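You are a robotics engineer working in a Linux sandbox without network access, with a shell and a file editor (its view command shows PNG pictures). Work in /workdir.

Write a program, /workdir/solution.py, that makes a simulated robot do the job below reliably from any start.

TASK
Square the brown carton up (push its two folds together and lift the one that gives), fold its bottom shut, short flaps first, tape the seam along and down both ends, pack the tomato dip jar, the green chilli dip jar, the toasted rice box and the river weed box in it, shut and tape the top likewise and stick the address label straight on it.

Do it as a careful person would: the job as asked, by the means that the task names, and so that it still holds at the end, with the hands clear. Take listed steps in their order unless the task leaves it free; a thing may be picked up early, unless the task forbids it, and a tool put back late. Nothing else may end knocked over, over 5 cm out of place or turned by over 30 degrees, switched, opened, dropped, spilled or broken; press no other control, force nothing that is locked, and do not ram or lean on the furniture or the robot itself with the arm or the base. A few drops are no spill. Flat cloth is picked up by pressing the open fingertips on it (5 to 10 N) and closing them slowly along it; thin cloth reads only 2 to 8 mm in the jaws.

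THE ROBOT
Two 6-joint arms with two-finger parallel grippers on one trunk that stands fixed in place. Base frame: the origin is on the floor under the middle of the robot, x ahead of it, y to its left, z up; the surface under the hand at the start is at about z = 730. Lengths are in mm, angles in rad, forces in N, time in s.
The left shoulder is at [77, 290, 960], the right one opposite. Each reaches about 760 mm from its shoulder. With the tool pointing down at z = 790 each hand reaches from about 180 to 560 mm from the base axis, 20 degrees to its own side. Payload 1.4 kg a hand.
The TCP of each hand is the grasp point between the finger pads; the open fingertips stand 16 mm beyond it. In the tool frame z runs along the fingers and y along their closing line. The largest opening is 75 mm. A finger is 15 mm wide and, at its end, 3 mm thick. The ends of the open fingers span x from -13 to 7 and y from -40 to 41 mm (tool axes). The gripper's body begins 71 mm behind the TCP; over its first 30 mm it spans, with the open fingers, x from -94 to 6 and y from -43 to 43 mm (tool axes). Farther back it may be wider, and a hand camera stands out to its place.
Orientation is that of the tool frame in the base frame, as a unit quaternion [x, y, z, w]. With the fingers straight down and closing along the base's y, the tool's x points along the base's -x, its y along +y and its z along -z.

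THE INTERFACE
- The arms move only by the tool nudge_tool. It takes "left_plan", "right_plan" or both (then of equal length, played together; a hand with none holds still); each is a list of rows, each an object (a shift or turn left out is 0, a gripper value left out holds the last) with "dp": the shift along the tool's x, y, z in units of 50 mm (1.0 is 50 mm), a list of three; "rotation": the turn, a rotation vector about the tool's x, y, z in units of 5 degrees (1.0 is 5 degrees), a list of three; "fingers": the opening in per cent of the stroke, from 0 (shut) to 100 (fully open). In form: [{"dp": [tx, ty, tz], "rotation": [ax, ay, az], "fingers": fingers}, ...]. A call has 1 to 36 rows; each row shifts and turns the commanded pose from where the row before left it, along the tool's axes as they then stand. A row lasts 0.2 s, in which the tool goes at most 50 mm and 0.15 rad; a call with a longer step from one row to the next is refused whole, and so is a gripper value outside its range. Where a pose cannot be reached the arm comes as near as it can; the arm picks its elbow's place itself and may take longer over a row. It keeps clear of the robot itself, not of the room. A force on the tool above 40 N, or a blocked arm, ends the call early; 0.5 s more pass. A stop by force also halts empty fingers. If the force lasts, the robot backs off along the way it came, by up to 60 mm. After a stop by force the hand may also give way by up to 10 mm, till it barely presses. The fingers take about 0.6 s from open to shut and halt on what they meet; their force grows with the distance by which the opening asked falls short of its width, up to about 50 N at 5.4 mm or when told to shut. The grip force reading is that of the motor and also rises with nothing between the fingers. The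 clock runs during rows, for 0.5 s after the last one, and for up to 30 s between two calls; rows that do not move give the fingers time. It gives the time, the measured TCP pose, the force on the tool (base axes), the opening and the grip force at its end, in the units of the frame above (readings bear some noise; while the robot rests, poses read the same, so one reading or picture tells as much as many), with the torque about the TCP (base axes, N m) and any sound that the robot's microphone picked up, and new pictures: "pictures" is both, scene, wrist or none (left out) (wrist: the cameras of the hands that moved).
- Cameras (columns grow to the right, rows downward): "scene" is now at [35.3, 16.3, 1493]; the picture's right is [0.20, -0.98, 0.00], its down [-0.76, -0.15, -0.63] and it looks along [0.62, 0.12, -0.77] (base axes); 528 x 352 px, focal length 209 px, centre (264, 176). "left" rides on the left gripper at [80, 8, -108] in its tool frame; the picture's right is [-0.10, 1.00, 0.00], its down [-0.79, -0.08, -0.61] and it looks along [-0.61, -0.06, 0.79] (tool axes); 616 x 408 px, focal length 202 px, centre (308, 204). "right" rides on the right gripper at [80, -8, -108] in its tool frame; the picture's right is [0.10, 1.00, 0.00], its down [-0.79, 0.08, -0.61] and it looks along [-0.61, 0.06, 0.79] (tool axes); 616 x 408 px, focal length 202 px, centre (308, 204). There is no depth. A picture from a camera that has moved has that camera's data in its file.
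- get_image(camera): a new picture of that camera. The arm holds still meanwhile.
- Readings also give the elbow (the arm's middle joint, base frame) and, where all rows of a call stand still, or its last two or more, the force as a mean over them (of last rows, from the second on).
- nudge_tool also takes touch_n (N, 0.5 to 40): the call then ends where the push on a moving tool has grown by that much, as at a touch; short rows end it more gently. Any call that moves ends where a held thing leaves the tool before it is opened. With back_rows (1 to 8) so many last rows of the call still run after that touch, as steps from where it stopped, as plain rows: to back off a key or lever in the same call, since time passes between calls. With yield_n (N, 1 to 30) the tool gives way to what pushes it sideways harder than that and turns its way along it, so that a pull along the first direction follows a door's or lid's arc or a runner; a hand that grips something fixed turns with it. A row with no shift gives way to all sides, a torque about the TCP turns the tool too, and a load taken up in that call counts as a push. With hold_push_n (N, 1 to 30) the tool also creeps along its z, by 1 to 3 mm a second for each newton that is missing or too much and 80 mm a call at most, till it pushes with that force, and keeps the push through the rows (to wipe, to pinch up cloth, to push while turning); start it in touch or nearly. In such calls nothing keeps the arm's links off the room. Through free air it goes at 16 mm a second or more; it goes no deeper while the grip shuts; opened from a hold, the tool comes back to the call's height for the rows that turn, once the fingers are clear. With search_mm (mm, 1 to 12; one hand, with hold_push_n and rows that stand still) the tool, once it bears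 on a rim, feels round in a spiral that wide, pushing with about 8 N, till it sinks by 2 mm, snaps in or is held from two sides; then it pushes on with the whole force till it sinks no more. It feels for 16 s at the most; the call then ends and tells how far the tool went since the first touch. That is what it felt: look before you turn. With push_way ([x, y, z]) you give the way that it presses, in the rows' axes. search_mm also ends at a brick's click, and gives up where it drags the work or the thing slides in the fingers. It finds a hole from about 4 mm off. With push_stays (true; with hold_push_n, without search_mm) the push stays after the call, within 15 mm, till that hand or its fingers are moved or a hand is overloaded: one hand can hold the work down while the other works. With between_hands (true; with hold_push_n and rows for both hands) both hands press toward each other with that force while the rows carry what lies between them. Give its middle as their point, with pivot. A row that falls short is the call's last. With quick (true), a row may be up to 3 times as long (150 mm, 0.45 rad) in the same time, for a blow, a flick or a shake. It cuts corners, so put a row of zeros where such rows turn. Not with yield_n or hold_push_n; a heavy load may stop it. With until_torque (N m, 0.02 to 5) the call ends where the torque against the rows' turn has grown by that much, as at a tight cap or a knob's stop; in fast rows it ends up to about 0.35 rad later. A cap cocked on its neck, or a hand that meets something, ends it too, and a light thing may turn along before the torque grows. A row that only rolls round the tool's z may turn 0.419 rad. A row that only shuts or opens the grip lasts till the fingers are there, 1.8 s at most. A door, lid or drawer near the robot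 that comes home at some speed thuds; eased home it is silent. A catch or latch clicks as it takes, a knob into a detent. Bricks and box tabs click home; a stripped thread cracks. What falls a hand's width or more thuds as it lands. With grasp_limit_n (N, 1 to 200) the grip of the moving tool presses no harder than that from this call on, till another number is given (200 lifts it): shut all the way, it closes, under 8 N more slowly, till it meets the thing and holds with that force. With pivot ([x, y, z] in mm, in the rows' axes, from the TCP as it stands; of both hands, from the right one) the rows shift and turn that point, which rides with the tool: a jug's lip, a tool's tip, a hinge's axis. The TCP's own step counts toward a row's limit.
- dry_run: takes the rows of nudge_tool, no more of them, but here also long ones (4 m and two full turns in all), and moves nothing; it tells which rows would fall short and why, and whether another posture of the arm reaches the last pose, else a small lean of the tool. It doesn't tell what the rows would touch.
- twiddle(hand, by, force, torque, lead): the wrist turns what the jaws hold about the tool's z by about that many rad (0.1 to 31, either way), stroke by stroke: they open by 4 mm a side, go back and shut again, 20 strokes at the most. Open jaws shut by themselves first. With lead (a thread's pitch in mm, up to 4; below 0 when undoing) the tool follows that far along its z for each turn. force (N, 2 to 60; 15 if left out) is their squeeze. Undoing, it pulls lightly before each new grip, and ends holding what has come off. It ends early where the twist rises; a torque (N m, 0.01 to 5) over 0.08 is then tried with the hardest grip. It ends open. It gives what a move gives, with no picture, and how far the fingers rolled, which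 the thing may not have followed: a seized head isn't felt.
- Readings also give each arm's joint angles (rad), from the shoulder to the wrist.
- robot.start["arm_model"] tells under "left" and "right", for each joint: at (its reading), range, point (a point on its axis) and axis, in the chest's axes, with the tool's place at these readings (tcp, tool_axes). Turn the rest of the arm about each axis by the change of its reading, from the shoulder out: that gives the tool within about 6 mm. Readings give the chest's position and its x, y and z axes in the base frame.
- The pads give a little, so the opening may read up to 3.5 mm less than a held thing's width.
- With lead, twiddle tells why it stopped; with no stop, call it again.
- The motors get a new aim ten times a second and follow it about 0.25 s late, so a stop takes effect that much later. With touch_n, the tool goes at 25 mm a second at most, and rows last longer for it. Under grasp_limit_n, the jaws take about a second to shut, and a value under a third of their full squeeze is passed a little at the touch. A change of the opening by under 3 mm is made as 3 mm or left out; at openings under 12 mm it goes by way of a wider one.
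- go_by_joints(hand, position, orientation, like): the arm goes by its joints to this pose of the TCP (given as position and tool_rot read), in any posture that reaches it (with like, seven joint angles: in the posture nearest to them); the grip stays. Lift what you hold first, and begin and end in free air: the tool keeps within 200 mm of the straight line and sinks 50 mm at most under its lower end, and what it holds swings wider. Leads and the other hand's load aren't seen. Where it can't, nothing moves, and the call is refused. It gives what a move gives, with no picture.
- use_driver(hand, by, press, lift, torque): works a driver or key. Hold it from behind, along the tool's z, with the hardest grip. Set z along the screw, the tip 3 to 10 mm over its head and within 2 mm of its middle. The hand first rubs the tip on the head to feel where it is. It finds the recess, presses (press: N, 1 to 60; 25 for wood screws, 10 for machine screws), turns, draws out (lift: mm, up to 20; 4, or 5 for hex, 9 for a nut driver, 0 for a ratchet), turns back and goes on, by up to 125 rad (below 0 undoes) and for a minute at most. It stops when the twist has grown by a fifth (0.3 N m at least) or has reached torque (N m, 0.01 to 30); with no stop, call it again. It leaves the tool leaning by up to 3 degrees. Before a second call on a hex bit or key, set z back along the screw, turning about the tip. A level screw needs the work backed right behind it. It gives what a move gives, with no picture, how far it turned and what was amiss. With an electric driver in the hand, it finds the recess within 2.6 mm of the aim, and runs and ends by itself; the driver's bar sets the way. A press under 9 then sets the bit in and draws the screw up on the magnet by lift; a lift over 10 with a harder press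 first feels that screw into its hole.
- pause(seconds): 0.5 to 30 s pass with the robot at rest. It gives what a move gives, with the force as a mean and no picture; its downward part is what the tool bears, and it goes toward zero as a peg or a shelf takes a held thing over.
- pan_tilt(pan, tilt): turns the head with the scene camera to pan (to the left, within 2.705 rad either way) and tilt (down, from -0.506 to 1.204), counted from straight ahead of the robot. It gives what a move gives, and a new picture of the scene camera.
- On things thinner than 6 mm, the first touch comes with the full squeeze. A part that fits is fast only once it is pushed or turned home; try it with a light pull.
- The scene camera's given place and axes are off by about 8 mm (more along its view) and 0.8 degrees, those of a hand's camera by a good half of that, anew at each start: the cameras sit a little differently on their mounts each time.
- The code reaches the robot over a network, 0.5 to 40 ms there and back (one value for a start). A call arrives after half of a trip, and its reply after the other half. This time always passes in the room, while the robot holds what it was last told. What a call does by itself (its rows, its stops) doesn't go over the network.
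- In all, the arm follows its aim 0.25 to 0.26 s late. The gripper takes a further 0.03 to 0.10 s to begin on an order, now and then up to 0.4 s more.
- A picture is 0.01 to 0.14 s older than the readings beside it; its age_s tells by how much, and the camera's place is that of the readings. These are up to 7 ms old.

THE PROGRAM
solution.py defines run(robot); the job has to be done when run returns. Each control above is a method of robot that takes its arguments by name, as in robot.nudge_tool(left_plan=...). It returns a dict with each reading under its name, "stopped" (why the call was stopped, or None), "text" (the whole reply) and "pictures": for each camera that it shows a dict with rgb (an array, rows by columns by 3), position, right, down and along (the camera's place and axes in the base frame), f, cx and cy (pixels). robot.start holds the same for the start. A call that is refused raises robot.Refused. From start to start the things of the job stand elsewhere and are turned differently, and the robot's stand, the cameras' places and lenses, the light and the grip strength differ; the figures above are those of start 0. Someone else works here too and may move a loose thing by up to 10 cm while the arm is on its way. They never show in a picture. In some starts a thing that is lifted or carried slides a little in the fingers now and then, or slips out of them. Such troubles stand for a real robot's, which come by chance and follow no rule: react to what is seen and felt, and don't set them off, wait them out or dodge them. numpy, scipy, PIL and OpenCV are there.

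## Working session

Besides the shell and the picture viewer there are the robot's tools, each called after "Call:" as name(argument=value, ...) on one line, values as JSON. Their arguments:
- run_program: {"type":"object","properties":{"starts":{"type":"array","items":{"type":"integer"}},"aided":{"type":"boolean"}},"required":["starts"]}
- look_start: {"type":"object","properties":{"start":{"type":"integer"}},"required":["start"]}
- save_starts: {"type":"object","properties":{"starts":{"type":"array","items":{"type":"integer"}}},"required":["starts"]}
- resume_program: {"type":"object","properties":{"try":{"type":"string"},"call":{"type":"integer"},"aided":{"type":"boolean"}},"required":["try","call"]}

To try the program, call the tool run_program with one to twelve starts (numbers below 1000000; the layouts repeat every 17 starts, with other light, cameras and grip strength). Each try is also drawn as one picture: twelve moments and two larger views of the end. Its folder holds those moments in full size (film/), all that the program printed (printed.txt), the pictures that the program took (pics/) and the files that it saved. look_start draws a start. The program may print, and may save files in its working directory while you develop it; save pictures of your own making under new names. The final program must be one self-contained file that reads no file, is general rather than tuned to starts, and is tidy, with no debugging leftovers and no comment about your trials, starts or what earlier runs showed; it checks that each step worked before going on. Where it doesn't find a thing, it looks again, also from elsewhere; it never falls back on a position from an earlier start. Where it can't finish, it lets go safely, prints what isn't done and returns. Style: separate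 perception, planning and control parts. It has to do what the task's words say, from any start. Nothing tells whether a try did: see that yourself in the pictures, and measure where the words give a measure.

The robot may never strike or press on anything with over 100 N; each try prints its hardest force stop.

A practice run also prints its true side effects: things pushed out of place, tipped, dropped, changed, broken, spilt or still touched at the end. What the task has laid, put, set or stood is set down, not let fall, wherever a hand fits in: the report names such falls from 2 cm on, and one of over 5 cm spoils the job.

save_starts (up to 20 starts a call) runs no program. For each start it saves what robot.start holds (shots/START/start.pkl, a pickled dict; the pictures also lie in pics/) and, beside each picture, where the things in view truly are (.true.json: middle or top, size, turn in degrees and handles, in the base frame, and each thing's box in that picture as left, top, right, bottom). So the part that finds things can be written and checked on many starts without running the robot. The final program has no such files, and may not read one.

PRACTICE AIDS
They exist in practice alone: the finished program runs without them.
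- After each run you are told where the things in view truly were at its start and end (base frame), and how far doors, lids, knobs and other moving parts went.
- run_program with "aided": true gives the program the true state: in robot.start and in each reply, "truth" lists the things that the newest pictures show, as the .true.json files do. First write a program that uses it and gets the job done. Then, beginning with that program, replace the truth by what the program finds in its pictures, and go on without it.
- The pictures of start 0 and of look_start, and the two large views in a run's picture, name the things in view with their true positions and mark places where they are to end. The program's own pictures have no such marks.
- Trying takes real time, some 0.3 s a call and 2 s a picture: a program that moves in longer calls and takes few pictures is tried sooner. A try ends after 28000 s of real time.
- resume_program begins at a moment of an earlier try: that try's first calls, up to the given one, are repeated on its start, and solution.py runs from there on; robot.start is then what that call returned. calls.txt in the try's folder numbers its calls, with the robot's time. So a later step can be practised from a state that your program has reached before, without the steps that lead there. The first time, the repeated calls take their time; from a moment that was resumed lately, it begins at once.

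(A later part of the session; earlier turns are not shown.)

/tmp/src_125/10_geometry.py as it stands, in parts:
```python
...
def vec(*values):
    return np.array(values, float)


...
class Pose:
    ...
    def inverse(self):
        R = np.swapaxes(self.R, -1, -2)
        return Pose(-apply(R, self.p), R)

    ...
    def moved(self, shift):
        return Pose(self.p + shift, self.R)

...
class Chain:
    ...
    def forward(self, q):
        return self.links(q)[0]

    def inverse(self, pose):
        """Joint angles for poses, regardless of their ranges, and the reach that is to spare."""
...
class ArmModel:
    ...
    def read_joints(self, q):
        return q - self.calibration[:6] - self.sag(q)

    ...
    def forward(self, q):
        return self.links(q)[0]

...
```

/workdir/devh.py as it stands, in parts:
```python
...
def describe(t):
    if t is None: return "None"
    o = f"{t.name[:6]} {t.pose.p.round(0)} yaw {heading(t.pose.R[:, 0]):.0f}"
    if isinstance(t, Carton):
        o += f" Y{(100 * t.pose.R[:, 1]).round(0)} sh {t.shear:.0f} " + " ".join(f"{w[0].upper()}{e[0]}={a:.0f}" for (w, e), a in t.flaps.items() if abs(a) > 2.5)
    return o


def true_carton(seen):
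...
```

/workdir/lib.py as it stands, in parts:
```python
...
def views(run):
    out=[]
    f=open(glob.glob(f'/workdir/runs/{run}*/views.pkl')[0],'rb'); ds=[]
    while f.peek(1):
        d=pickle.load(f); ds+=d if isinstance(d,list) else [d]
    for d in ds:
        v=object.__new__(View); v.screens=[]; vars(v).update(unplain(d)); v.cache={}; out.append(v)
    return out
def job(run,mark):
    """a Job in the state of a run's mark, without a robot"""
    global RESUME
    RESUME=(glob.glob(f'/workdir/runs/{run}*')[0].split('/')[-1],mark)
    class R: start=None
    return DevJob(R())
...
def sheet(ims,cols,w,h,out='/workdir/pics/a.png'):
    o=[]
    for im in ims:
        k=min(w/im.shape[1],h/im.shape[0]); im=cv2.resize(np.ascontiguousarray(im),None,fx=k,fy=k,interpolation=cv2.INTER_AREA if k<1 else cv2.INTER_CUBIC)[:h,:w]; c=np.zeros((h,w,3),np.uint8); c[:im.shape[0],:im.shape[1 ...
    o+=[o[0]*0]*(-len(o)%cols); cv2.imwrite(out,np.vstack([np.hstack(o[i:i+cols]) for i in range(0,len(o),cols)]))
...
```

```bash
cd /workdir; grep -n "find.*tape g\|plan gun\|!!" runs/125_start53/log.txt | cut -c1-230; echo; awk '/== up2/{f=1} f' runs/125_start73/log.txt | grep -v "^\[[0-9]*\] *[LR] \[.*w75.0$" | cut -c1-250 | head -90
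```

```text
33:[65] find ['right'] tape g [ 276. -372.  730.] yaw 138 | moved [-16. -11.   0.] | TRUE [([208.0, -338.0, 759.0], -38.0, 0)]
428:[490] find ['right'] tape g [ 275. -372.  730.] yaw 137 | moved [-2.  0.  0.] | TRUE [([208.0, -338.0, 759.0], -38.0, 0)]
440:[501] !! tape1 Trouble('the grip missed the tape gun') tape:3368 take_gun:3324 pick:2781
452:[515] plan gun_haul 1.5s Touch([38. 10. 57.] z[   0.    0. -100.] x[-50.  87.   0.]) <[ 329. -465.  730.] x[ 80. -60.   0.] z[ -0.   0. 100.]>
454:[517] find ['right'] tape g [ 205. -340.  730.] yaw -36 | moved [ 1. -0. -0.] | TRUE [([208.0, -338.0, 759.0], -38.0, 0)]
467:[530] find ['right'] tape g [ 326. -466.  730.] yaw -35 | moved [-4. -1. -0.] | TRUE [([331.0, -464.0, 759.0], -37.0, 0)]
468:[530] plan gun_turn 0.0s Hold(right <[-48. -16.  27.] x[-100.    0.    0.] z[   0.    0. -100.]> 55) <[ 347. -553.  730.] x[94. 34.  0.] z[  0.   0. 100.]>
470:[532] find ['right'] tape g [ 326. -465.  730.] yaw -37 | moved [1. 1. 0.] | TRUE [([331.0, -464.0, 759.0], -37.0, 0)]
485:[547] find ['right'] tape g [ 346. -549.  730.] yaw 19 | moved [-1.  4.  0.] | TRUE [([355.0, -548.0, 759.0], 19.0, 0)]
487:[549] find ['right'] tape g [ 349. -551.  730.] yaw 20 | moved [ 3. -1.  0.] | TRUE [([355.0, -548.0, 759.0], 19.0, 0)]
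613:[662] find ['right'] tape g [ 348. -551.  730.] yaw 19 | moved [ 1. -1.  0.] | TRUE [([353.0, -549.0, 759.0], 19.0, 0)]
964:[1028] find ['right'] tape g [ 349. -550.  730.] yaw 20 | moved [1. 1. 0.] | TRUE [([353.0, -549.0, 759.0], 19.0, 0)]
1089:[1138] find ['right'] tape g [ 350. -553.  730.] yaw 20 | moved [ 2. -2.  0.] | TRUE [([354.0, -551.0, 759.0], 19.0, 0)]
1214:[1269] plan gun_turn 0.0s Hold(right <[-63. -16.  27.] x[100.  -0.   0.] z[   0.    0. -100.]> 55) <[ 275. -372.  730.] x[-73.  69.  -0.] z[ -0.   0. 100.]>
1216:[1271] find ['right'] tape g [ 348. -552.  730.] yaw 20 | moved [-2.  1.  0.] | TRUE [([354.0, -551.0, 759.0], 19.0, 0)]
1232:[1287] find ['right'] tape g [ 274. -371.  730.] yaw 136 | moved [-1.  1.  0.] | TRUE [([276.0, -370.0, 759.0], 136.0, 0)]

[569] == up2
[569] plan packing 0.0s None
[569] plan staging 4.5s Hold(left <[ 0.  0. 62.] x[-87. -50.   0.] z[   0.    0. -100.]> 75) <[378.   2. 730.] x[91. 40.  0.] z[  0.   0. 100.]>
[570]      L [438. 179. 845.] lag[1. 2. 1.] w74.9
[571] find ['left'] tomato [438. 183. 730.] yaw 24 | moved [-0.  2. -0.] | TRUE [([445.0, 183.0, 763.0], -75.0, 0)]
[572]      L [439. 180. 845.] lag[-1.  3.  1.] w74.9
[573]      L [438. 183. 845.] lag[ 0. -0.  1.] w74.9
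[574]      L [438. 183. 845.] lag[ 1. -0.  1.] w74.9
[575]      L [438. 184. 846.] lag[ 1. -1.  0.] w74.9
[576]      L [439. 184. 801.] lag[-1. -1. -5.] w74.9
[577]      L [439. 183. 797.] lag[-1. -0. -1.] w74.9
[578]      L [439. 183. 777.] lag[-1.  0. -1.] w74.9
[579]      L [439. 183. 775.] lag[-1.  0.  1.] w42.9
[580]      L [437. 183. 795.] lag[ 2. -1. 10.] w42.9
[580] low way 4536 0.0s [443 167  91] [455 122  91] [427  65  91] [379   2  91] [379   2  91]
[581]      L [376.   4. 797.] lag[ 3. -3.  9.] w42.9
[583]      L [379.   3. 804.] lag[ 0. -2.  2.] w42.9
[584]      L [379.   2. 805.] lag[-0. -0.  1.] w42.9
[585]      L [382.   1. 779.] lag[-3.  1. -7.] w42.6
[586]      L [381.   0. 779.] lag[-2.  1. -3.] w42.6
[587]      L [381.   1. 779.] lag[-3.  0. -3.] w63.8
[588]      L [379.   3. 841.] lag[ 0. -1.  4.] w63.8
[589] find ['left'] tomato [381.  -0. 730.] yaw 24 | moved [ 3. -2. -0.] | TRUE [([388.0, 2.0, 763.0], -79.0, 0)]
[589] plan packing 0.0s Hold(right <[ 0.  0. 65.] x[-86. -50.   5.] z[  -5.   -3. -100.]> 66.0) <[-77.  46.   4.] x[ 64. -76. -11.] z[  0. -14.  99.]>
[590]      L [236. 433. 986.] lag[-1. -1. -1.] w63.8
[591]      R [382.   0. 851.] lag[ 0.  2. -2.] w66.1
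[592] find ['right'] tomato [385.   7. 730.] yaw 24 | moved [ 5.  7. -0.] | TRUE [([396.0, 21.0, 763.0], -78.0, 0)]
[593]      R [388.   9. 850.] lag[-1.  0. -1.] w66.1
[594]      R [387.  10. 850.] lag[-0. -1. -1.] w66.1
[595]      R [386.  10. 849.] lag[ 1. -2. -0.] w66.1
[596]      R [385.   7. 844.] lag[2. 2. 5.] w66.1
[597]      R [382.   4. 794.] lag[4. 3. 5.] w66.1
[598]      R [384.   5. 798.] lag[1. 2. 1.] w66.1
[599]      R [386.   7. 785.] lag[-2. -1. -6.] w66.1
[600]      R [386.   6. 782.] lag[-1.  0. -3.] w0.0
[601]      R [386.   5. 783.] lag[-1.  0. -3.] w66.1
[602]      R [389.  10. 852.] lag[-2. -1. -3.] w66.1
[602] !! tomato Trouble('the grip missed the tomato dip jar') pack:3458 fetch:2935 pick:2781
[603]      L [235. 433. 986.] lag[ 0. -1. -0.] w63.8 R [389.  10. 852.] lag[-0.  0. -1.] w66.1
[604]      R [389.  10. 852.] lag[-1.  0. -0.] w66.1
[605]      L [235. 433. 986.] lag[ 0. -1. -0.] w63.8
[606]      R [ 133. -564.  986.] lag[-1. -1. -1.] w66.1
[607]      R [ 133. -564.  985.] lag[-1. -1. -0.] w66.1
[608]      L [235. 433. 986.] lag[ 0. -1. -0.] w63.8
[611]      L [296. 190. 928.] lag[ 3. -1. -1.] w63.8
[613]      L [378.  73. 990.] lag[ 1. -0.  0.] w63.8
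[615]      L [235. 432. 986.] lag[ 0.  0. -1.] w63.8
[616] AMONG tomato [408.  60. 730.] yaw 23 [-0.  0.  1.] [ 0. -0.  1.] TRUE [([414.0, 63.0, 763.0], -76.0, 0)]
[616] plan packing 0.0s Hold(right <[ 0.  0. 65.] x[ 64. -76.   5.] z[   3.   -4. -100.]> 75) <[-77.  46.   4.] x[-94. -34.  -5.] z[  0. -14.  99.]>
[617]      R [405.  61. 851.] lag[ 1.  0. -2.] w74.9
[619] find ['right'] tomato [411.  62. 730.] yaw 24 | moved [ 2.  2. -0.] | TRUE [([414.0, 63.0, 763.0], -76.0, 0)]
[620]      R [407.  64. 850.] lag[ 1. -0. -1.] w74.9
[621]      R [408.  64. 851.] lag[ 0. -0. -2.] w74.9
[622]      R [407.  62. 847.] lag[1. 1. 2.] w74.9
[623]      R [408.  64. 848.] lag[ 0. -0.  1.] w74.9
[624]      R [412.  63. 800.] lag[-2. -1. -1.] w74.9
[625]      R [410.  62. 796.] lag[0. 0. 3.] w74.9
[626]      R [412.  63. 779.] lag[-0. -1.  0.] w74.9
[627]      R [411.  63. 779.] lag[ 0. -1.  0.] w42.6
[628]      R [407.  59. 792.] lag[ 4.  3. 17.] w42.6
[628] low way 2421 0.1s [406  38 115] [372  26 166] [385  35 208] [412  20 242] [441 -36 255] [455 -74 262]
[629]    STOP stopped in row 8 (right hand): the held thing left the tool; the commanded pose is now the measured one
[629]      R [397.  25. 837.] lag[0. 0. 0.] w0.0
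[629] !! tomato Trouble('a move ended early: stopped in row 8 (right hand): the held thing left the tool; the commanded pose is now the measured one') pack:3460 put_in:3468 go:2672 dropping:3835 move:2649 move:2396 play:3703 play:2460
[630]      L [233. 431. 986.] lag[1. 1. 0.] w63.8 R [397.  26. 838.] lag[ 0. -1. -0.] w0.0
[631]      R [397.  25. 837.] lag[ 0. -0. -0.] w23.9
[632]      R [397.  25. 837.] lag[ 0. -0. -0.] w23.9
[633]      L [233. 432. 985.] lag[1. 0. 0.] w63.8
[634]      R [ 131. -565.  986.] lag[ 1.  0. -1.] w23.9
[636]      R [ 132. -565.  986.] lag[ 0. -0. -1.] w23.9
[637]      L [233. 432. 986.] lag[1. 0. 0.] w63.8
[640]      L [382. 155. 926.] lag[1. 1. 1.] w63.8
[642]      L [301.  76. 969.] lag[ 1. -0.  0.] w63.8
[644]      L [235. 434. 983.] lag[ 1. -2.  2.] w63.8
[645] AMONG tomato [392.  17. 730.] yaw -31 [0. 0. 1.] [-0. -0.  1.] TRUE [([397.0, 19.0, 763.0], -106.0, 0)]
[645] plan packing 0.0s Hold(right <[ 0.  0. 65.] x[  -0. -100.    5.] z[  -0.   -5. -100.]> 75) <[-77.  46.   4.] x[-50. -86. -12.] z[  0. -14.  99.]>
[646]      R [394.  21. 846.] lag[-1. -1.  3.] w74.9
[647] find ['right'] tomato [395.  24. 730.] yaw -31 | moved [3. 7. 0.] | TRUE [([397.0, 19.0, 763.0], -106.0, 0)]
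[648]      R [431.  61. 847.] lag[-34. -35.   2.] w74.9 J0.17@3
[649]      R [426.  57. 826.] lag[-29. -30.  23.] w74.9 J0.22@3
[650]      R [438.  70. 854.] lag[-41. -44.  -5.] w74.9 J0.23@3
[651]      R [435.  68. 849.] lag[-38. -41.  -0.] w74.9 J0.22@3
[652]      R [376.   7. 797.] lag[19. 17.  2.] w74.9
[653]      R [386.  15. 814.] lag[  9.  10. -15.] w74.9
[654]      R [386.  15. 797.] lag[  9.   9. -18.] w74.9
[655]    >> heard: thud, thud
[655]      R [387.  15. 796.] lag[  8.   9. -17.] w0.0
[656]      R [387.  14. 797.] lag[  8.   9. -17.] w74.9
[657]      R [431.  63. 848.] lag[-35. -36.   1.] w74.9 J0.18@3
[657] !! tomato Trouble('the grip missed the tomato dip jar') pack:3458 fetch:2935 pick:2781
```

```bash
cd /workdir && cat > /tmp/s.py <<'EOF'
from lib import *
vs=views('125_start73'); sel=[v for v in vs if 589<=v.n<=675]
print([(v.n,v.name) for v in sel])
for v in sel:
    if v.name=='scene': print(v.n,describe(true_carton({t['name']:t for t in v.truth})))
sheet([v.rgb[...,::-1] for v in sel if v.n in(592,608,616,619,637,645,647,663,671)],3,420,280)
EOF
python - < /tmp/s.py; sed -n '/^\[64[5-9]\]/p;/^\[65[0-7]\]/p' runs/125_start73/log.txt | head -0; grep -n "^64[5-9]\|^65[0-2]" runs/125_start73/calls.txt | cut -c1-300
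```

```text
[(589, 'left'), (592, 'right'), (609, 'scene'), (610, 'scene'), (612, 'left'), (614, 'left'), (616, 'scene'), (618, 'right'), (619, 'scene'), (638, 'scene'), (639, 'scene'), (641, 'left'), (643, 'left'), (645, 'scene'), (647, 'right'), (664, 'scene'), (665, 'scene'), (667, 'right'), (669, 'right'), (671, 'scene'), (672, 'scene'), (673, 'scene'), (675, 'right')]
609 None
610 None
616 None
619 carton [ 496. -132.  780.] yaw -50 Y[ -0.   0. 100.] sh 90 Fb=90 Rb=90 Bb=90 Lb=90
638 None
639 None
645 None
664 None
665 None
671 None
672 None
673 None
645:645 870.1 s get_image
646:646 877.1 s nudge_tool
647:647 877.1 s get_image
648:648 878.1 s nudge_tool
649:649 878.8 s nudge_tool
650:650 879.5 s nudge_tool
651:651 880.5 s nudge_tool
652:652 881.7 s nudge_tool
```

View /workdir/pics/a.png

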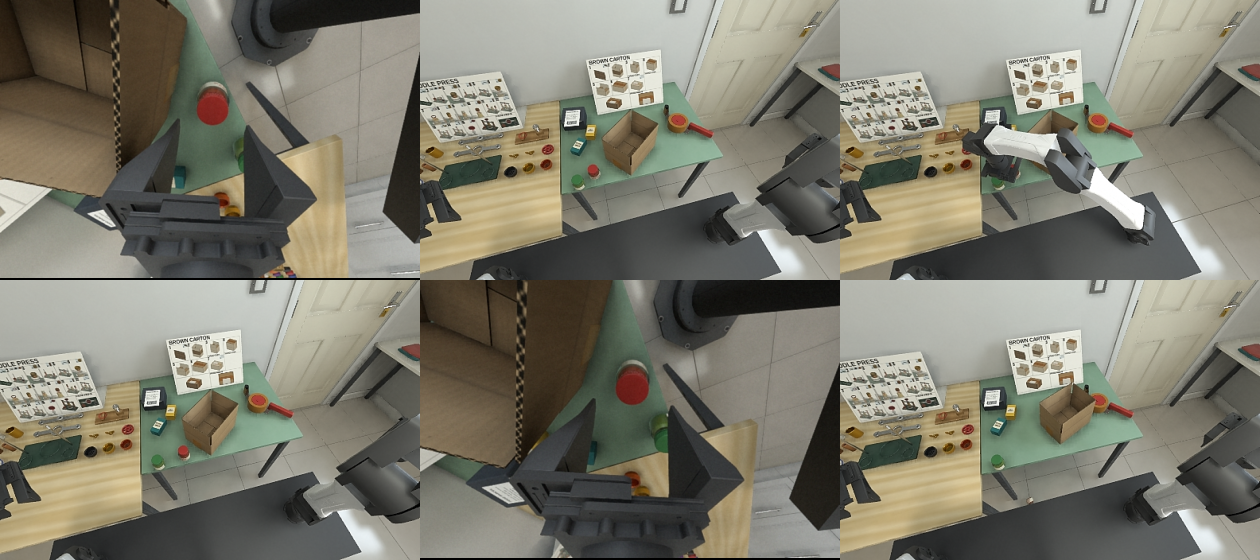

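```bash
cd /workdir && cat > /tmp/s.py <<'EOF'
from lib import *
np.set_printoptions(precision=3)
j=job('125_start73','up2'); R=j.right; M=R.model
vs=views('125_start73'); v=[v for v in vs if v.n==647][0]
print('q',v.q,M.chain.low,M.chain.high)
P=M.forward(v.q+M.calibration[:6]); print(P.p,P.R[:,2],M.inverse(P))
for d in ((0,0,0),(3,5,3),(3,5,0),(6,10,6),(3,5,-50)):
    q,m=M.inverse(P.moved(vec(*d))); qr=M.read_joints(q); print(d,q,round(float(m),3),'read',qr,M.chain.inverse(M.chain.forward(qr)))
EOF
python - < /tmp/s.py; sed -n '/^class Chain/,/^class Solid/p' src/10_geometry.py; ls runs/125_start73; sed -n 640,660p runs/125_start73/calls.txt
```

```text
q [ 0.825  1.114  0.617  1.389  1.605 -0.184] [-2.583 -1.536  0.035 -1.536  0.035 -2.059] [3.019 2.059 2.55  1.536 3.107 2.059]
[394.281  21.692 862.286] [-0.022 -0.044 -0.999] (array([ 0.819,  1.099,  0.632,  1.458,  1.584, -0.217]), np.float64(0.07810002226221169))
(0, 0, 0) [ 0.819  1.099  0.632  1.458  1.584 -0.217] 0.078 read [ 0.825  1.099  0.608  1.39   1.605 -0.184] (array([ 0.825,  1.099,  0.608,  1.39 ,  1.605, -0.184]), np.float64(8.717099391242925))
(3, 5, 3) [ 0.822  1.173  0.475  1.541  1.584 -0.214] -0.005 read [ 0.828  1.173  0.452  1.473  1.605 -0.182] (array([ 0.828,  1.173,  0.452,  1.473,  1.605, -0.182]), np.float64(2.8779062701045177))
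(3, 5, 0) [ 0.822  1.166  0.501  1.522  1.584 -0.214] 0.014 read [ 0.828  1.166  0.478  1.454  1.605 -0.182] (array([ 0.828,  1.166,  0.478,  1.454,  1.605, -0.182]), np.float64(3.6286874396590747))
(6, 10, 6) [ 0.824  1.285  0.24   1.663  1.584 -0.212] -0.127 read [ 0.83   1.285  0.217  1.595  1.605 -0.18 ] (array([ 0.83 ,  1.262,  0.263,  1.571,  1.605, -0.18 ]), np.float64(0.035072261836489815))
(3, 5, -50) [ 0.822  1.147  0.736  1.305  1.584 -0.214] 0.197 read [ 0.828  1.148  0.712  1.237  1.605 -0.182] (array([ 0.828,  1.148,  0.712,  1.237,  1.605, -0.182]), np.float64(14.306761135895158))
class Chain:
    """An arm's kinematics as its motors tell them."""
    JOINTS = [0, 1, 3, 4, 5, 6]
    SHOULDER, UPPER, FORE, WRIST, HAND = 20.0, 264.0, vec(245, 0, 60), 74.0, vec(44, 0, 166.3)
    FOLDED_ELBOW = 2.55
    TOOL = np.array([[0.0, 0, 1], [0, 1, 0], [-1, 0, 0]])

    def __init__(self, name, model):
        self.side = 1 if name == "right" else -1
        self.base = vec(60, -300 * self.side, 960)
        self.low, self.high = np.array(model["range"])[self.JOINTS].T
        self.high[2] = min(self.high[2], self.FOLDED_ELBOW)

    def links(self, q):
        """The tool's pose, and a point and the direction of each joint's axis."""
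        q = np.moveaxis(q, -1, 0)
        yaw = about(2, self.side * q[0])
        upper = yaw @ about(1, q[1])
        fore = upper @ about(1, q[2] - np.pi / 2)
        link = fore @ about(1, q[3])
        wrist = link @ about(2, self.side * (np.pi / 2 - q[4]))
        tool = wrist @ about(0, self.side * q[5]) @ self.TOOL
        points = self.base + np.cumsum(np.stack(
            [0 * yaw[..., 0], self.SHOULDER * yaw[..., 0], self.UPPER * upper[..., 2],
             fore @ self.FORE, self.WRIST * link[..., 0], 0 * yaw[..., 0]], -2), -2)
        directions = np.stack([self.side * yaw[..., 2], yaw[..., 1], yaw[..., 1], yaw[..., 1],
                               -self.side * link[..., 2], self.side * wrist[..., 0]], -2)
        return Pose(points[..., 5, :] + tool @ self.HAND, tool), points, directions

    def forward(self, q):
        return self.links(q)[0]

    def inverse(self, pose):
        """Joint angles for poses, regardless of their ranges, and the reach that is to spare."""
        wrist = pose(-self.HAND) - self.base
        yaw = np.arctan2(wrist[..., 1], wrist[..., 0])
        R = about(2, -yaw) @ pose.R @ self.TOOL.T
        pitch = np.arctan2(-R[..., 2, 0], R[..., 0, 0])
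        swing = np.arcsin(np.clip(R[..., 1, 0], -1, 1))
        roll = np.arctan2(-R[..., 1, 2], R[..., 1, 1])
        ahead = norm(wrist[..., :2]) - self.SHOULDER - self.WRIST * np.cos(pitch)
        up = wrist[..., 2] + self.WRIST * np.sin(pitch)
        span, fore = np.hypot(ahead, up), norm(self.FORE)
        bend = np.arccos(np.clip((span ** 2 - self.UPPER ** 2 - fore ** 2) / (2 * self.UPPER * fore), -1, 1))
        shoulder = np.arctan2(ahead, up) - np.arctan2(fore * np.sin(bend), self.UPPER + fore * np.cos(bend))
        elbow = bend + np.arctan2(self.FORE[2], self.FORE[0])
        q = [self.side * yaw, shoulder, elbow, pitch - shoulder - elbow + np.pi / 2,
             np.pi / 2 - self.side * swing, self.side * roll]
        return np.stack(q, -1), self.UPPER + fore - span


class ArmModel:
    """The true arm: the chain with its calibration, its flex and its camera's mount."""
    STIFFNESS = vec(80, 80, 80, 10.5, 10.5, 10.5)
    FLEX = 0.15 / STIFFNESS
    GIVE = 1 / STIFFNESS + FLEX
    SAG = np.radians([0, 0.3, 0.4, 1.0, 1.0, 0])
    SPREAD = np.concatenate([np.radians([0.6, 0.5, 0.9, 3.5, 2.5, 1.3]), [20] * 3,
                             [3, 3, 6], np.radians([0.5] * 3)])

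    def __init__(self, chain, mount):
        self.chain, self.given_mount = chain, mount
        self.calibration = np.zeros(15)

    def sag(self, q):
        tool, points, directions = self.chain.links(q)
        hand, forearm = tool((-40, 0, -110))[..., None, :], points[..., 2:4, :].mean(-2, keepdims=True)
        lever = -cross(directions, hand - points)[..., 2]
        lever[..., :3] -= cross(directions, forearm - points)[..., :3, 2]
        return self.SAG * lever / 300

    def true_joints(self, q_read):
        return q_read + self.calibration[:6] + self.sag(q_read)

    def read_joints(self, q):
        return q - self.calibration[:6] - self.sag(q)

    def links(self, q):
        tool, points, directions = self.chain.links(q)
        shift = self.calibration[6:9]
        return tool.moved(shift), points + shift, directions

    def forward(self, q):
        return self.links(q)[0]

    def inverse(self, pose):
        """Joint angles for poses, and how far (rad) they stay within the arm's limits."""
        q, spare = self.chain.inverse(pose.moved(-self.calibration[6:9]))
        return q, np.minimum(self.margin(q), spare / 80)

    def margin(self, q):
        offset = self.calibration[:6]
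        return np.minimum(q - self.chain.low - np.maximum(offset, 0),
                          self.chain.high + np.minimum(offset, 0) - q).min(-1)

    def torques(self, q, force, at=(0, 0, 0)):
        """Joint torques with which a point of the tool exerts a force."""
        tool, points, directions = self.links(q)
        return cross(directions, tool(at)[..., None, :] - points) @ np.asarray(force, float) / 1000

    def lead(self, q, force, at):
        """How far the joints' command must lead for a point of the tool to exert a force."""
        return self.torques(q, force, at) * self.GIVE

    def strain(self, lead):
        """The wrist's share of the lead that the robot allows before it takes the arm for blocked."""
        return np.abs(lead[..., 3:4]) / 0.18

    def leading(self, pose, force, at):
        """Where the command stands while a point of the tool at a pose exerts a force."""
        q = self.inverse(pose)[0]
        return self.forward(q + self.lead(q, force, at))

    def stiffness(self, q, at):
        """Force per mm at a point of the tool."""
        levers = self.torques(q, np.eye(3), at)
        return np.linalg.inv(1000 * levers.T @ (levers * self.GIVE[:, None]))

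    def mount(self, calibration=None):
        c = self.calibration if calibration is None else calibration
        return self.given_mount * Pose(c[9:12], exp_rot(c[12:15]))

    def camera(self, q_sagged, calibration):
        tool = self.chain.forward(q_sagged + calibration[:6]).moved(calibration[6:9])
        return tool * self.mount(calibration)


class Solid:
calls.txt
film
film.png
log.txt
pics
printed.txt
snaps.pkl
solution.py
views.pkl
640 864.9 s nudge_tool
641 865.0 s get_image
642 867.7 s nudge_tool
643 867.7 s get_image
644 870.0 s nudge_tool
645 870.1 s get_image
646 877.1 s nudge_tool
647 877.1 s get_image
648 878.1 s nudge_tool
649 878.8 s nudge_tool
650 879.5 s nudge_tool
651 880.5 s nudge_tool
652 881.7 s nudge_tool
653 882.4 s nudge_tool
654 883.4 s nudge_tool
655 884.9 s nudge_tool
656 886.2 s nudge_tool
657 887.7 s nudge_tool
658 888.9 s nudge_tool
659 889.6 s nudge_tool
660 890.4 s nudge_tool
```

```bash
cd /workdir && f(){ awk -v a=$2 -v b=$3 '{n=substr($1,2)+0} n>=a&&n<=b' runs/125_start$1/log.txt | cut -c1-230; }; echo 72; f 72 128 152; echo ...; f 72 164 200 | grep -v "L \[2[23]"; echo 79; f 79 143 160; echo 80; grep -n -B12 "left the tool" runs/125_start80/log.txt | head -16 | cut -c1-230
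```

```text
72
[130] find ['left', 'right'] carton [ 428. -121.  811.] yaw -92 Y[100.  -4.  -0.] sh 2  | moved [ 3. -6.  0.] | TRUE carton [ 434. -117.  809.] yaw -92 Y[100.  -3.  -0.] sh 2 
[130] plan fold_pitches 0.0s 0.0 0.0
[130] plan fold_pitches 0.0s 0.0 0.0
[131] plan move_away 0.5s Hold(right <[ 0. 12. 36.] x[ 15.  67. -73.] z[ 14. -74. -65.]> 75) <[483. 115. 730.] x[-24.  97.   0.] z[  0.   0. 100.]>
[132]      L [235. 432. 986.] lag[ 0. -0. -1.] w0.0
[134]      R [ 656. -159.  801.] lag[1. 1. 1.] w75.0
[136] find ['right'] toaste [ 691. -185.  730.] yaw 15 | moved [-8.  6. -0.] | TRUE [([697.0, -185.0, 750.0], 14.0, 0)]
[136] plan move_away 0.4s Hold(right <[ 0. 12. 36.] x[ 11.  97. -24.] z[ 39. -26. -88.]> 75) <[468. 100. 730.] x[26. 97.  0.] z[  0.   0. 100.]>
[137]      R [ 663. -165.  816.] lag[-0. -0. -3.] w75.0
[138] find ['right'] toaste [ 692. -188.  730.] yaw 14 | moved [ 2. -3. -0.] | TRUE [([697.0, -185.0, 750.0], 14.0, 0)]
[139]      R [ 664. -166.  816.] lag[ 1. -2. -3.] w75.0
[140]      R [ 666. -166.  813.] lag[-1. -1.  0.] w75.0
[141]      R [ 664. -167.  810.] lag[ 1. -1.  4.] w75.0
[142]      R [ 664. -168.  810.] lag[1. 1. 4.] w75.0
[143]      R [ 689. -177.  771.] lag[-1.  1. -1.] w75.0
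[144]      R [ 687. -177.  768.] lag[1. 2. 2.] w75.0
[145]      R [ 706. -177.  769.] lag[ -9.  -2. -17.] w74.9
[146]      R [ 695. -179.  753.] lag[ 1.  0. -1.] w49.0
[147]      R [ 685. -181.  769.] lag[ 9.  3. 14.] w47.7 J0.12@2
[147] low way 3226 0.1s [ 653 -153   67] [549 -83  67] [485   0  67] [440  89  67] [450  97  67] [456 102  67]
[148]    STOP stopped in row 9 (right hand): the held thing left the tool; the commanded pose is now the measured one
[148]      R [ 608. -113.  791.] lag[0. 0. 0.] w16.8
[148] !! square Trouble('a move ended early: stopped in row 9 (right hand): the held thing left the tool; the commanded pose is now the measured one') square_up:2982 make_room:2956 clear:2895 <genexpr>:2895 carry:2941 set_down:279
[149]      L [235. 432. 984.] lag[-0.  0. -0.] w0.0 R [ 603. -118.  783.] lag[5. 5. 8.] w0.0
[150]      R [ 602. -116.  783.] lag[6. 3. 7.] w24.0
[151]      R [ 605. -115.  860.] lag[ 3.  2. 10.] w24.0
[152]      L [235. 432. 984.] lag[-0.  0.  0.] w0.0
...
[164] AMONG toaste [ 667. -143.  730.] yaw 8 [0. 0. 1.] [-0. -0.  1.] TRUE [([671.0, -140.0, 750.0], 9.0, 0)]
[165] find [] carton [ 427. -118.  812.] yaw -92 Y[100.  -4.  -0.] sh 1 Fb=7 Rt=6 | moved [-0.  0.  0.] | TRUE None
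[165] plan fold_pitches 0.0s 0.0 0.0
[166] plan move_away 0.5s Hold(right <[ 0.  0. 36.] x[ 20. -87. -46.] z[ 35.  50. -79.]> 75) <[483. 115. 730.] x[99. 15.  0.] z[  0.   0. 100.]>
[167]      R [ 650. -173.  812.] lag[ 2. -0. -3.] w74.6
[168] find ['right'] toaste [ 666. -145.  730.] yaw 8 | moved [-0. -1. -0.] | TRUE [([671.0, -140.0, 750.0], 9.0, 0)]
[169]      R [ 651. -173.  812.] lag[ 1. -1. -3.] w74.6
[170]      R [ 651. -174.  807.] lag[ 0. -0.  1.] w74.6
[171]      R [ 652. -174.  809.] lag[-0.  0. -0.] w74.6
[172]      R [ 667. -150.  770.] lag[-1.  3. -1.] w74.6
[173]      R [ 667. -146.  770.] lag[-2. -1. -0.] w74.6
[174]      R [ 672. -136.  753.] lag[-1.  0.  0.] w74.6
[175]      R [ 670. -136.  750.] lag[0. 0. 3.] w50.1
[176]      R [ 672. -136.  752.] lag[-1. -0.  1.] w75.0
[177]      R [ 654. -174.  804.] lag[-3.  0.  5.] w75.0
[177] !! square Trouble('the grip missed the toasted rice box') square_up:2982 make_room:2956 clear:2895 <genexpr>:2895 carry:2940 fetch:2935 pick:2781
[179]      R [ 655. -174.  805.] lag[-1. -0. -2.] w75.0
[181]      R [ 135. -567.  986.] lag[-3.  2. -1.] w75.0
[182]      R [ 135. -567.  986.] lag[-3.  2. -1.] w75.0
[186] find [] carton [ 427. -119.  812.] yaw -92 Y[100.  -4.  -1.] sh 1 Fb=9 Rt=8 | moved [ 0. -0.  0.] | TRUE None
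[186] plan fold_pitches 0.0s 0.0 0.0
[187] plan move_away 0.5s Hold(right <[ 0.  0. 36.] x[ 20. -87. -46.] z[ 35.  50. -79.]> 75) <[483. 115. 730.] x[99. 15.  0.] z[  0.   0. 100.]>
[188]      R [ 650. -175.  811.] lag[ 2.  1. -2.] w75.0
[189] find ['right'] toaste [ 668. -143.  730.] yaw 8 | moved [ 2.  2. -0.] | TRUE [([673.0, -140.0, 750.0], 8.0, 0)]
[190]      R [ 654. -174.  813.] lag[-0.  2. -4.] w75.0
[191]      R [ 653. -173.  808.] lag[1. 0. 1.] w75.0
[192]      R [ 654. -173.  807.] lag[-0.  0.  1.] w75.0
[193]      R [ 654. -173.  809.] lag[-1. -0. -1.] w75.0
[194]      R [ 667. -146.  770.] lag[ 0.  1. -1.] w75.0
[195]      R [ 673. -135.  756.] lag[-0.  0. -2.] w75.0
[196]      R [ 672. -135.  752.] lag[1. 0. 2.] w49.8
[197]    STOP stopped in row 2 (right hand): the held thing left the tool; the commanded pose is now the measured one
[197]      R [ 671. -137.  776.] lag[0. 0. 0.] w18.2
[197] !! square Trouble('a move ended early: stopped in row 2 (right hand): the held thing left the tool; the commanded pose is now the measured one') square_up:2982 make_room:2956 clear:2895 <genexpr>:2895 carry:2940 fetch:2935 p
[199]      R [ 671. -137.  779.] lag[ 0. -0. -2.] w24.0
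[200]      R [ 649. -179.  921.] lag[ 1. -2. -1.] w24.0
79
[143]      R [ 496. -522.  782.] lag[-1. -0. -2.] w42.6
[144]      R [ 496. -522.  782.] lag[-0. -0. -2.] w63.7
[145]      R [ 461. -521.  839.] lag[-2.  0.  1.] w63.7
[146] find ['right'] green  [ 486. -522.  730.] yaw -3 | moved [ 2. -0. -0.] | TRUE [([492.0, -522.0, 763.0], 27.0, 0)]
[146] plan move_away 0.5s Hold(right <[ 0.  0. 36.] x[  0. 100.   0.] z[ 41.   0. -91.]> 75) <[ 348. -373.  730.] x[95. 32.  0.] z[  0.   0. 100.]>
[147]      R [ 618. -158.  818.] lag[-1. -2. -3.] w74.8
[148] find ['right'] toaste [ 636. -153.  730.] yaw 19 | moved [-2. -1. -0.] | TRUE [([643.0, -155.0, 750.0], -161.0, 0)]
[149]      R [ 617. -160.  815.] lag[-2. -0. -0.] w74.8
[150]      R [ 612. -160.  809.] lag[ 4. -0.  6.] w74.8
[151]      R [ 616. -158.  815.] lag[ 0. -2.  0.] w74.8
[152]      R [ 617. -161.  816.] lag[-1.  1. -1.] w74.8
[153]      R [ 635. -156.  778.] lag[ 0.  2. -8.] w74.8
[154]      R [ 637. -155.  771.] lag[-2.  1. -2.] w74.8
[155]      R [ 644. -153.  753.] lag[-2.  2. -2.] w74.8
[156]      R [ 645. -152.  751.] lag[-3.  1.  0.] w49.4
[157]    STOP stopped in row 2 (right hand): the held thing left the tool; the commanded pose is now the measured one
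[157]      R [ 644. -153.  774.] lag[0. 0. 0.] w33.9
[157] !! square Trouble('a move ended early: stopped in row 2 (right hand): the held thing left the tool; the commanded pose is now the measured one') square_up:2982 make_room:2956 clear:2895 <genexpr>:2895 carry:2940 fetch:2935 p
[158]      L [235. 433. 984.] lag[-0. -1.  1.] w0.0 R [ 643. -155.  771.] lag[1. 2. 3.] w15.9
[159]      R [ 643. -155.  773.] lag[0. 2. 1.] w24.1
[160]      R [ 610. -162.  917.] lag[ 4. -1. 10.] w24.1
80
108-[136]      L [396.  40. 730.] lag[ 2.  3. -1.] p[  2. -10.  -1.] F[-3.  9. -0.] w0.0 J0.11@3 R [ 474. -306.  748.] lag[ 4. -7.  4.] p[-2. 10. -1.] F[-0. -7. -0.] w17.5 J0.12@4
109-[137]      L [396.  41. 729.] lag[2. 2. 0.] p[  3. -11.  -1.] F[-3. 10.  1.] w0.0 J0.13@3 R [ 474. -307.  749.] lag[ 3. -6.  5.] p[-3. 11. -1.] F[  2. -10.  -0.] w17.5 J0.15@4
110-[138]      L [395.  41. 729.] lag[3. 2. 1.] p[  3. -13.  -1.] F[-3. 12.  1.] w0.0 J0.15@3 R [ 475. -307.  751.] lag[ 3. -6.  4.] p[-3. 13. -1.] F[  0. -11.   1.] w17.5 J0.17@4
111-[139]      L [395.  42. 729.] lag[3. 2. 1.] p[  3. -13.  -1.] F[-3. 12. -0.] w0.0 J0.15@3 R [ 473. -307.  762.] lag[ 4. -3.  9.] p[-3. 13. -2.] F[  2. -12.   0.] w17.5 J0.18@4
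112-[140]      L [396.  41. 729.] lag[2. 2. 0.] p[  3. -11.  -1.] F[-2. 10. -0.] w0.0 J0.14@3 R [ 472. -304.  780.] lag[ 3.  1. 10.] p[-3. 11. -2.] F[  5. -11.   1.] w17.5 J0.17@4
113-[141]      L [397.  41. 729.] lag[ 2.  2. -0.] p[ 2. -9. -1.] F[-1.  9. -0.] w0.0 J0.12@3 R [ 473. -300.  800.] lag[ 1.  5. 10.] p[-2.  9. -2.] F[ 1. -9. -0.] w17.2 J0.15@4
114-[142]      L [396.  42. 729.] lag[2. 2. 0.] p[ 2. -8. -1.] F[-2.  8.  2.] w0.0 R [ 474. -294.  815.] lag[-2.  8.  8.] p[-2.  8. -3.] F[ 3. -9.  1.] w17.2 J0.14@4
115-[143]      L [397.  42. 729.] lag[ 1.  1. -0.] p[ 2. -7. -1.] F[-3.  9.  3.] w0.0 R [ 474. -290.  828.] lag[-5. 15.  8.] p[-2.  7. -3.] F[ 4. -9.  2.] w17.2 J0.14@4
116-[144]      L [397.  43. 729.] lag[ 1.  0. -0.] p[ 1. -6. -1.] F[-2.  7.  1.] w0.0 R [ 476. -280.  852.] lag[-12.  28.   6.] p[-1.  6. -2.] F[  1. -10.   2.] w17.5 J0.15@4
117-[145]      L [396.  46. 728.] lag[ 2. -3.  1.] p[ 1. -5. -1.] F[-3.  6.  1.] w0.0 R [ 483. -265.  877.] lag[-26.  47.  -2.] p[-1.  5. -1.] F[  5. -12.   6.] w17.8 J0.19@4
118-[146]      L [396.  49. 729.] lag[ 2. -6.  1.] p[ 1. -3. -1.] F[-2.  6.  3.] w0.0 R [ 491. -252.  894.] lag[-43.  71. -11.] p[-1.  3.  0.] F[  4. -16.   6.] w18.5 J0.23@4
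119-[147]      L [397.  49. 729.] lag[ 2. -6.  1.] p[ 0. -1. -1.] F[-0.  5.  3.] w0.0 R [ 474. -264.  868.] lag[-15.  35.   2.] p[-0.  1. -0.] F[ 4. -6.  2.] w18.5 J0.14@4
120:[148]    STOP stopped in row 4 (right hand): the held thing left the tool; the commanded pose is now the measured one
121-[148]      L [397.  49. 729.] lag[ 0. -0.  0.] w0.0 R [ 470. -274.  841.] lag[0. 0. 0.] w24.4
122:[148] !! square Trouble('a move ended early: stopped in row 4 (right hand): the held thing left the tool; the commanded pose is now the measured one') square_up:2983 open_up:3025 push:3009 bear:2655 bear:2493 move:2396 play:37
--
```

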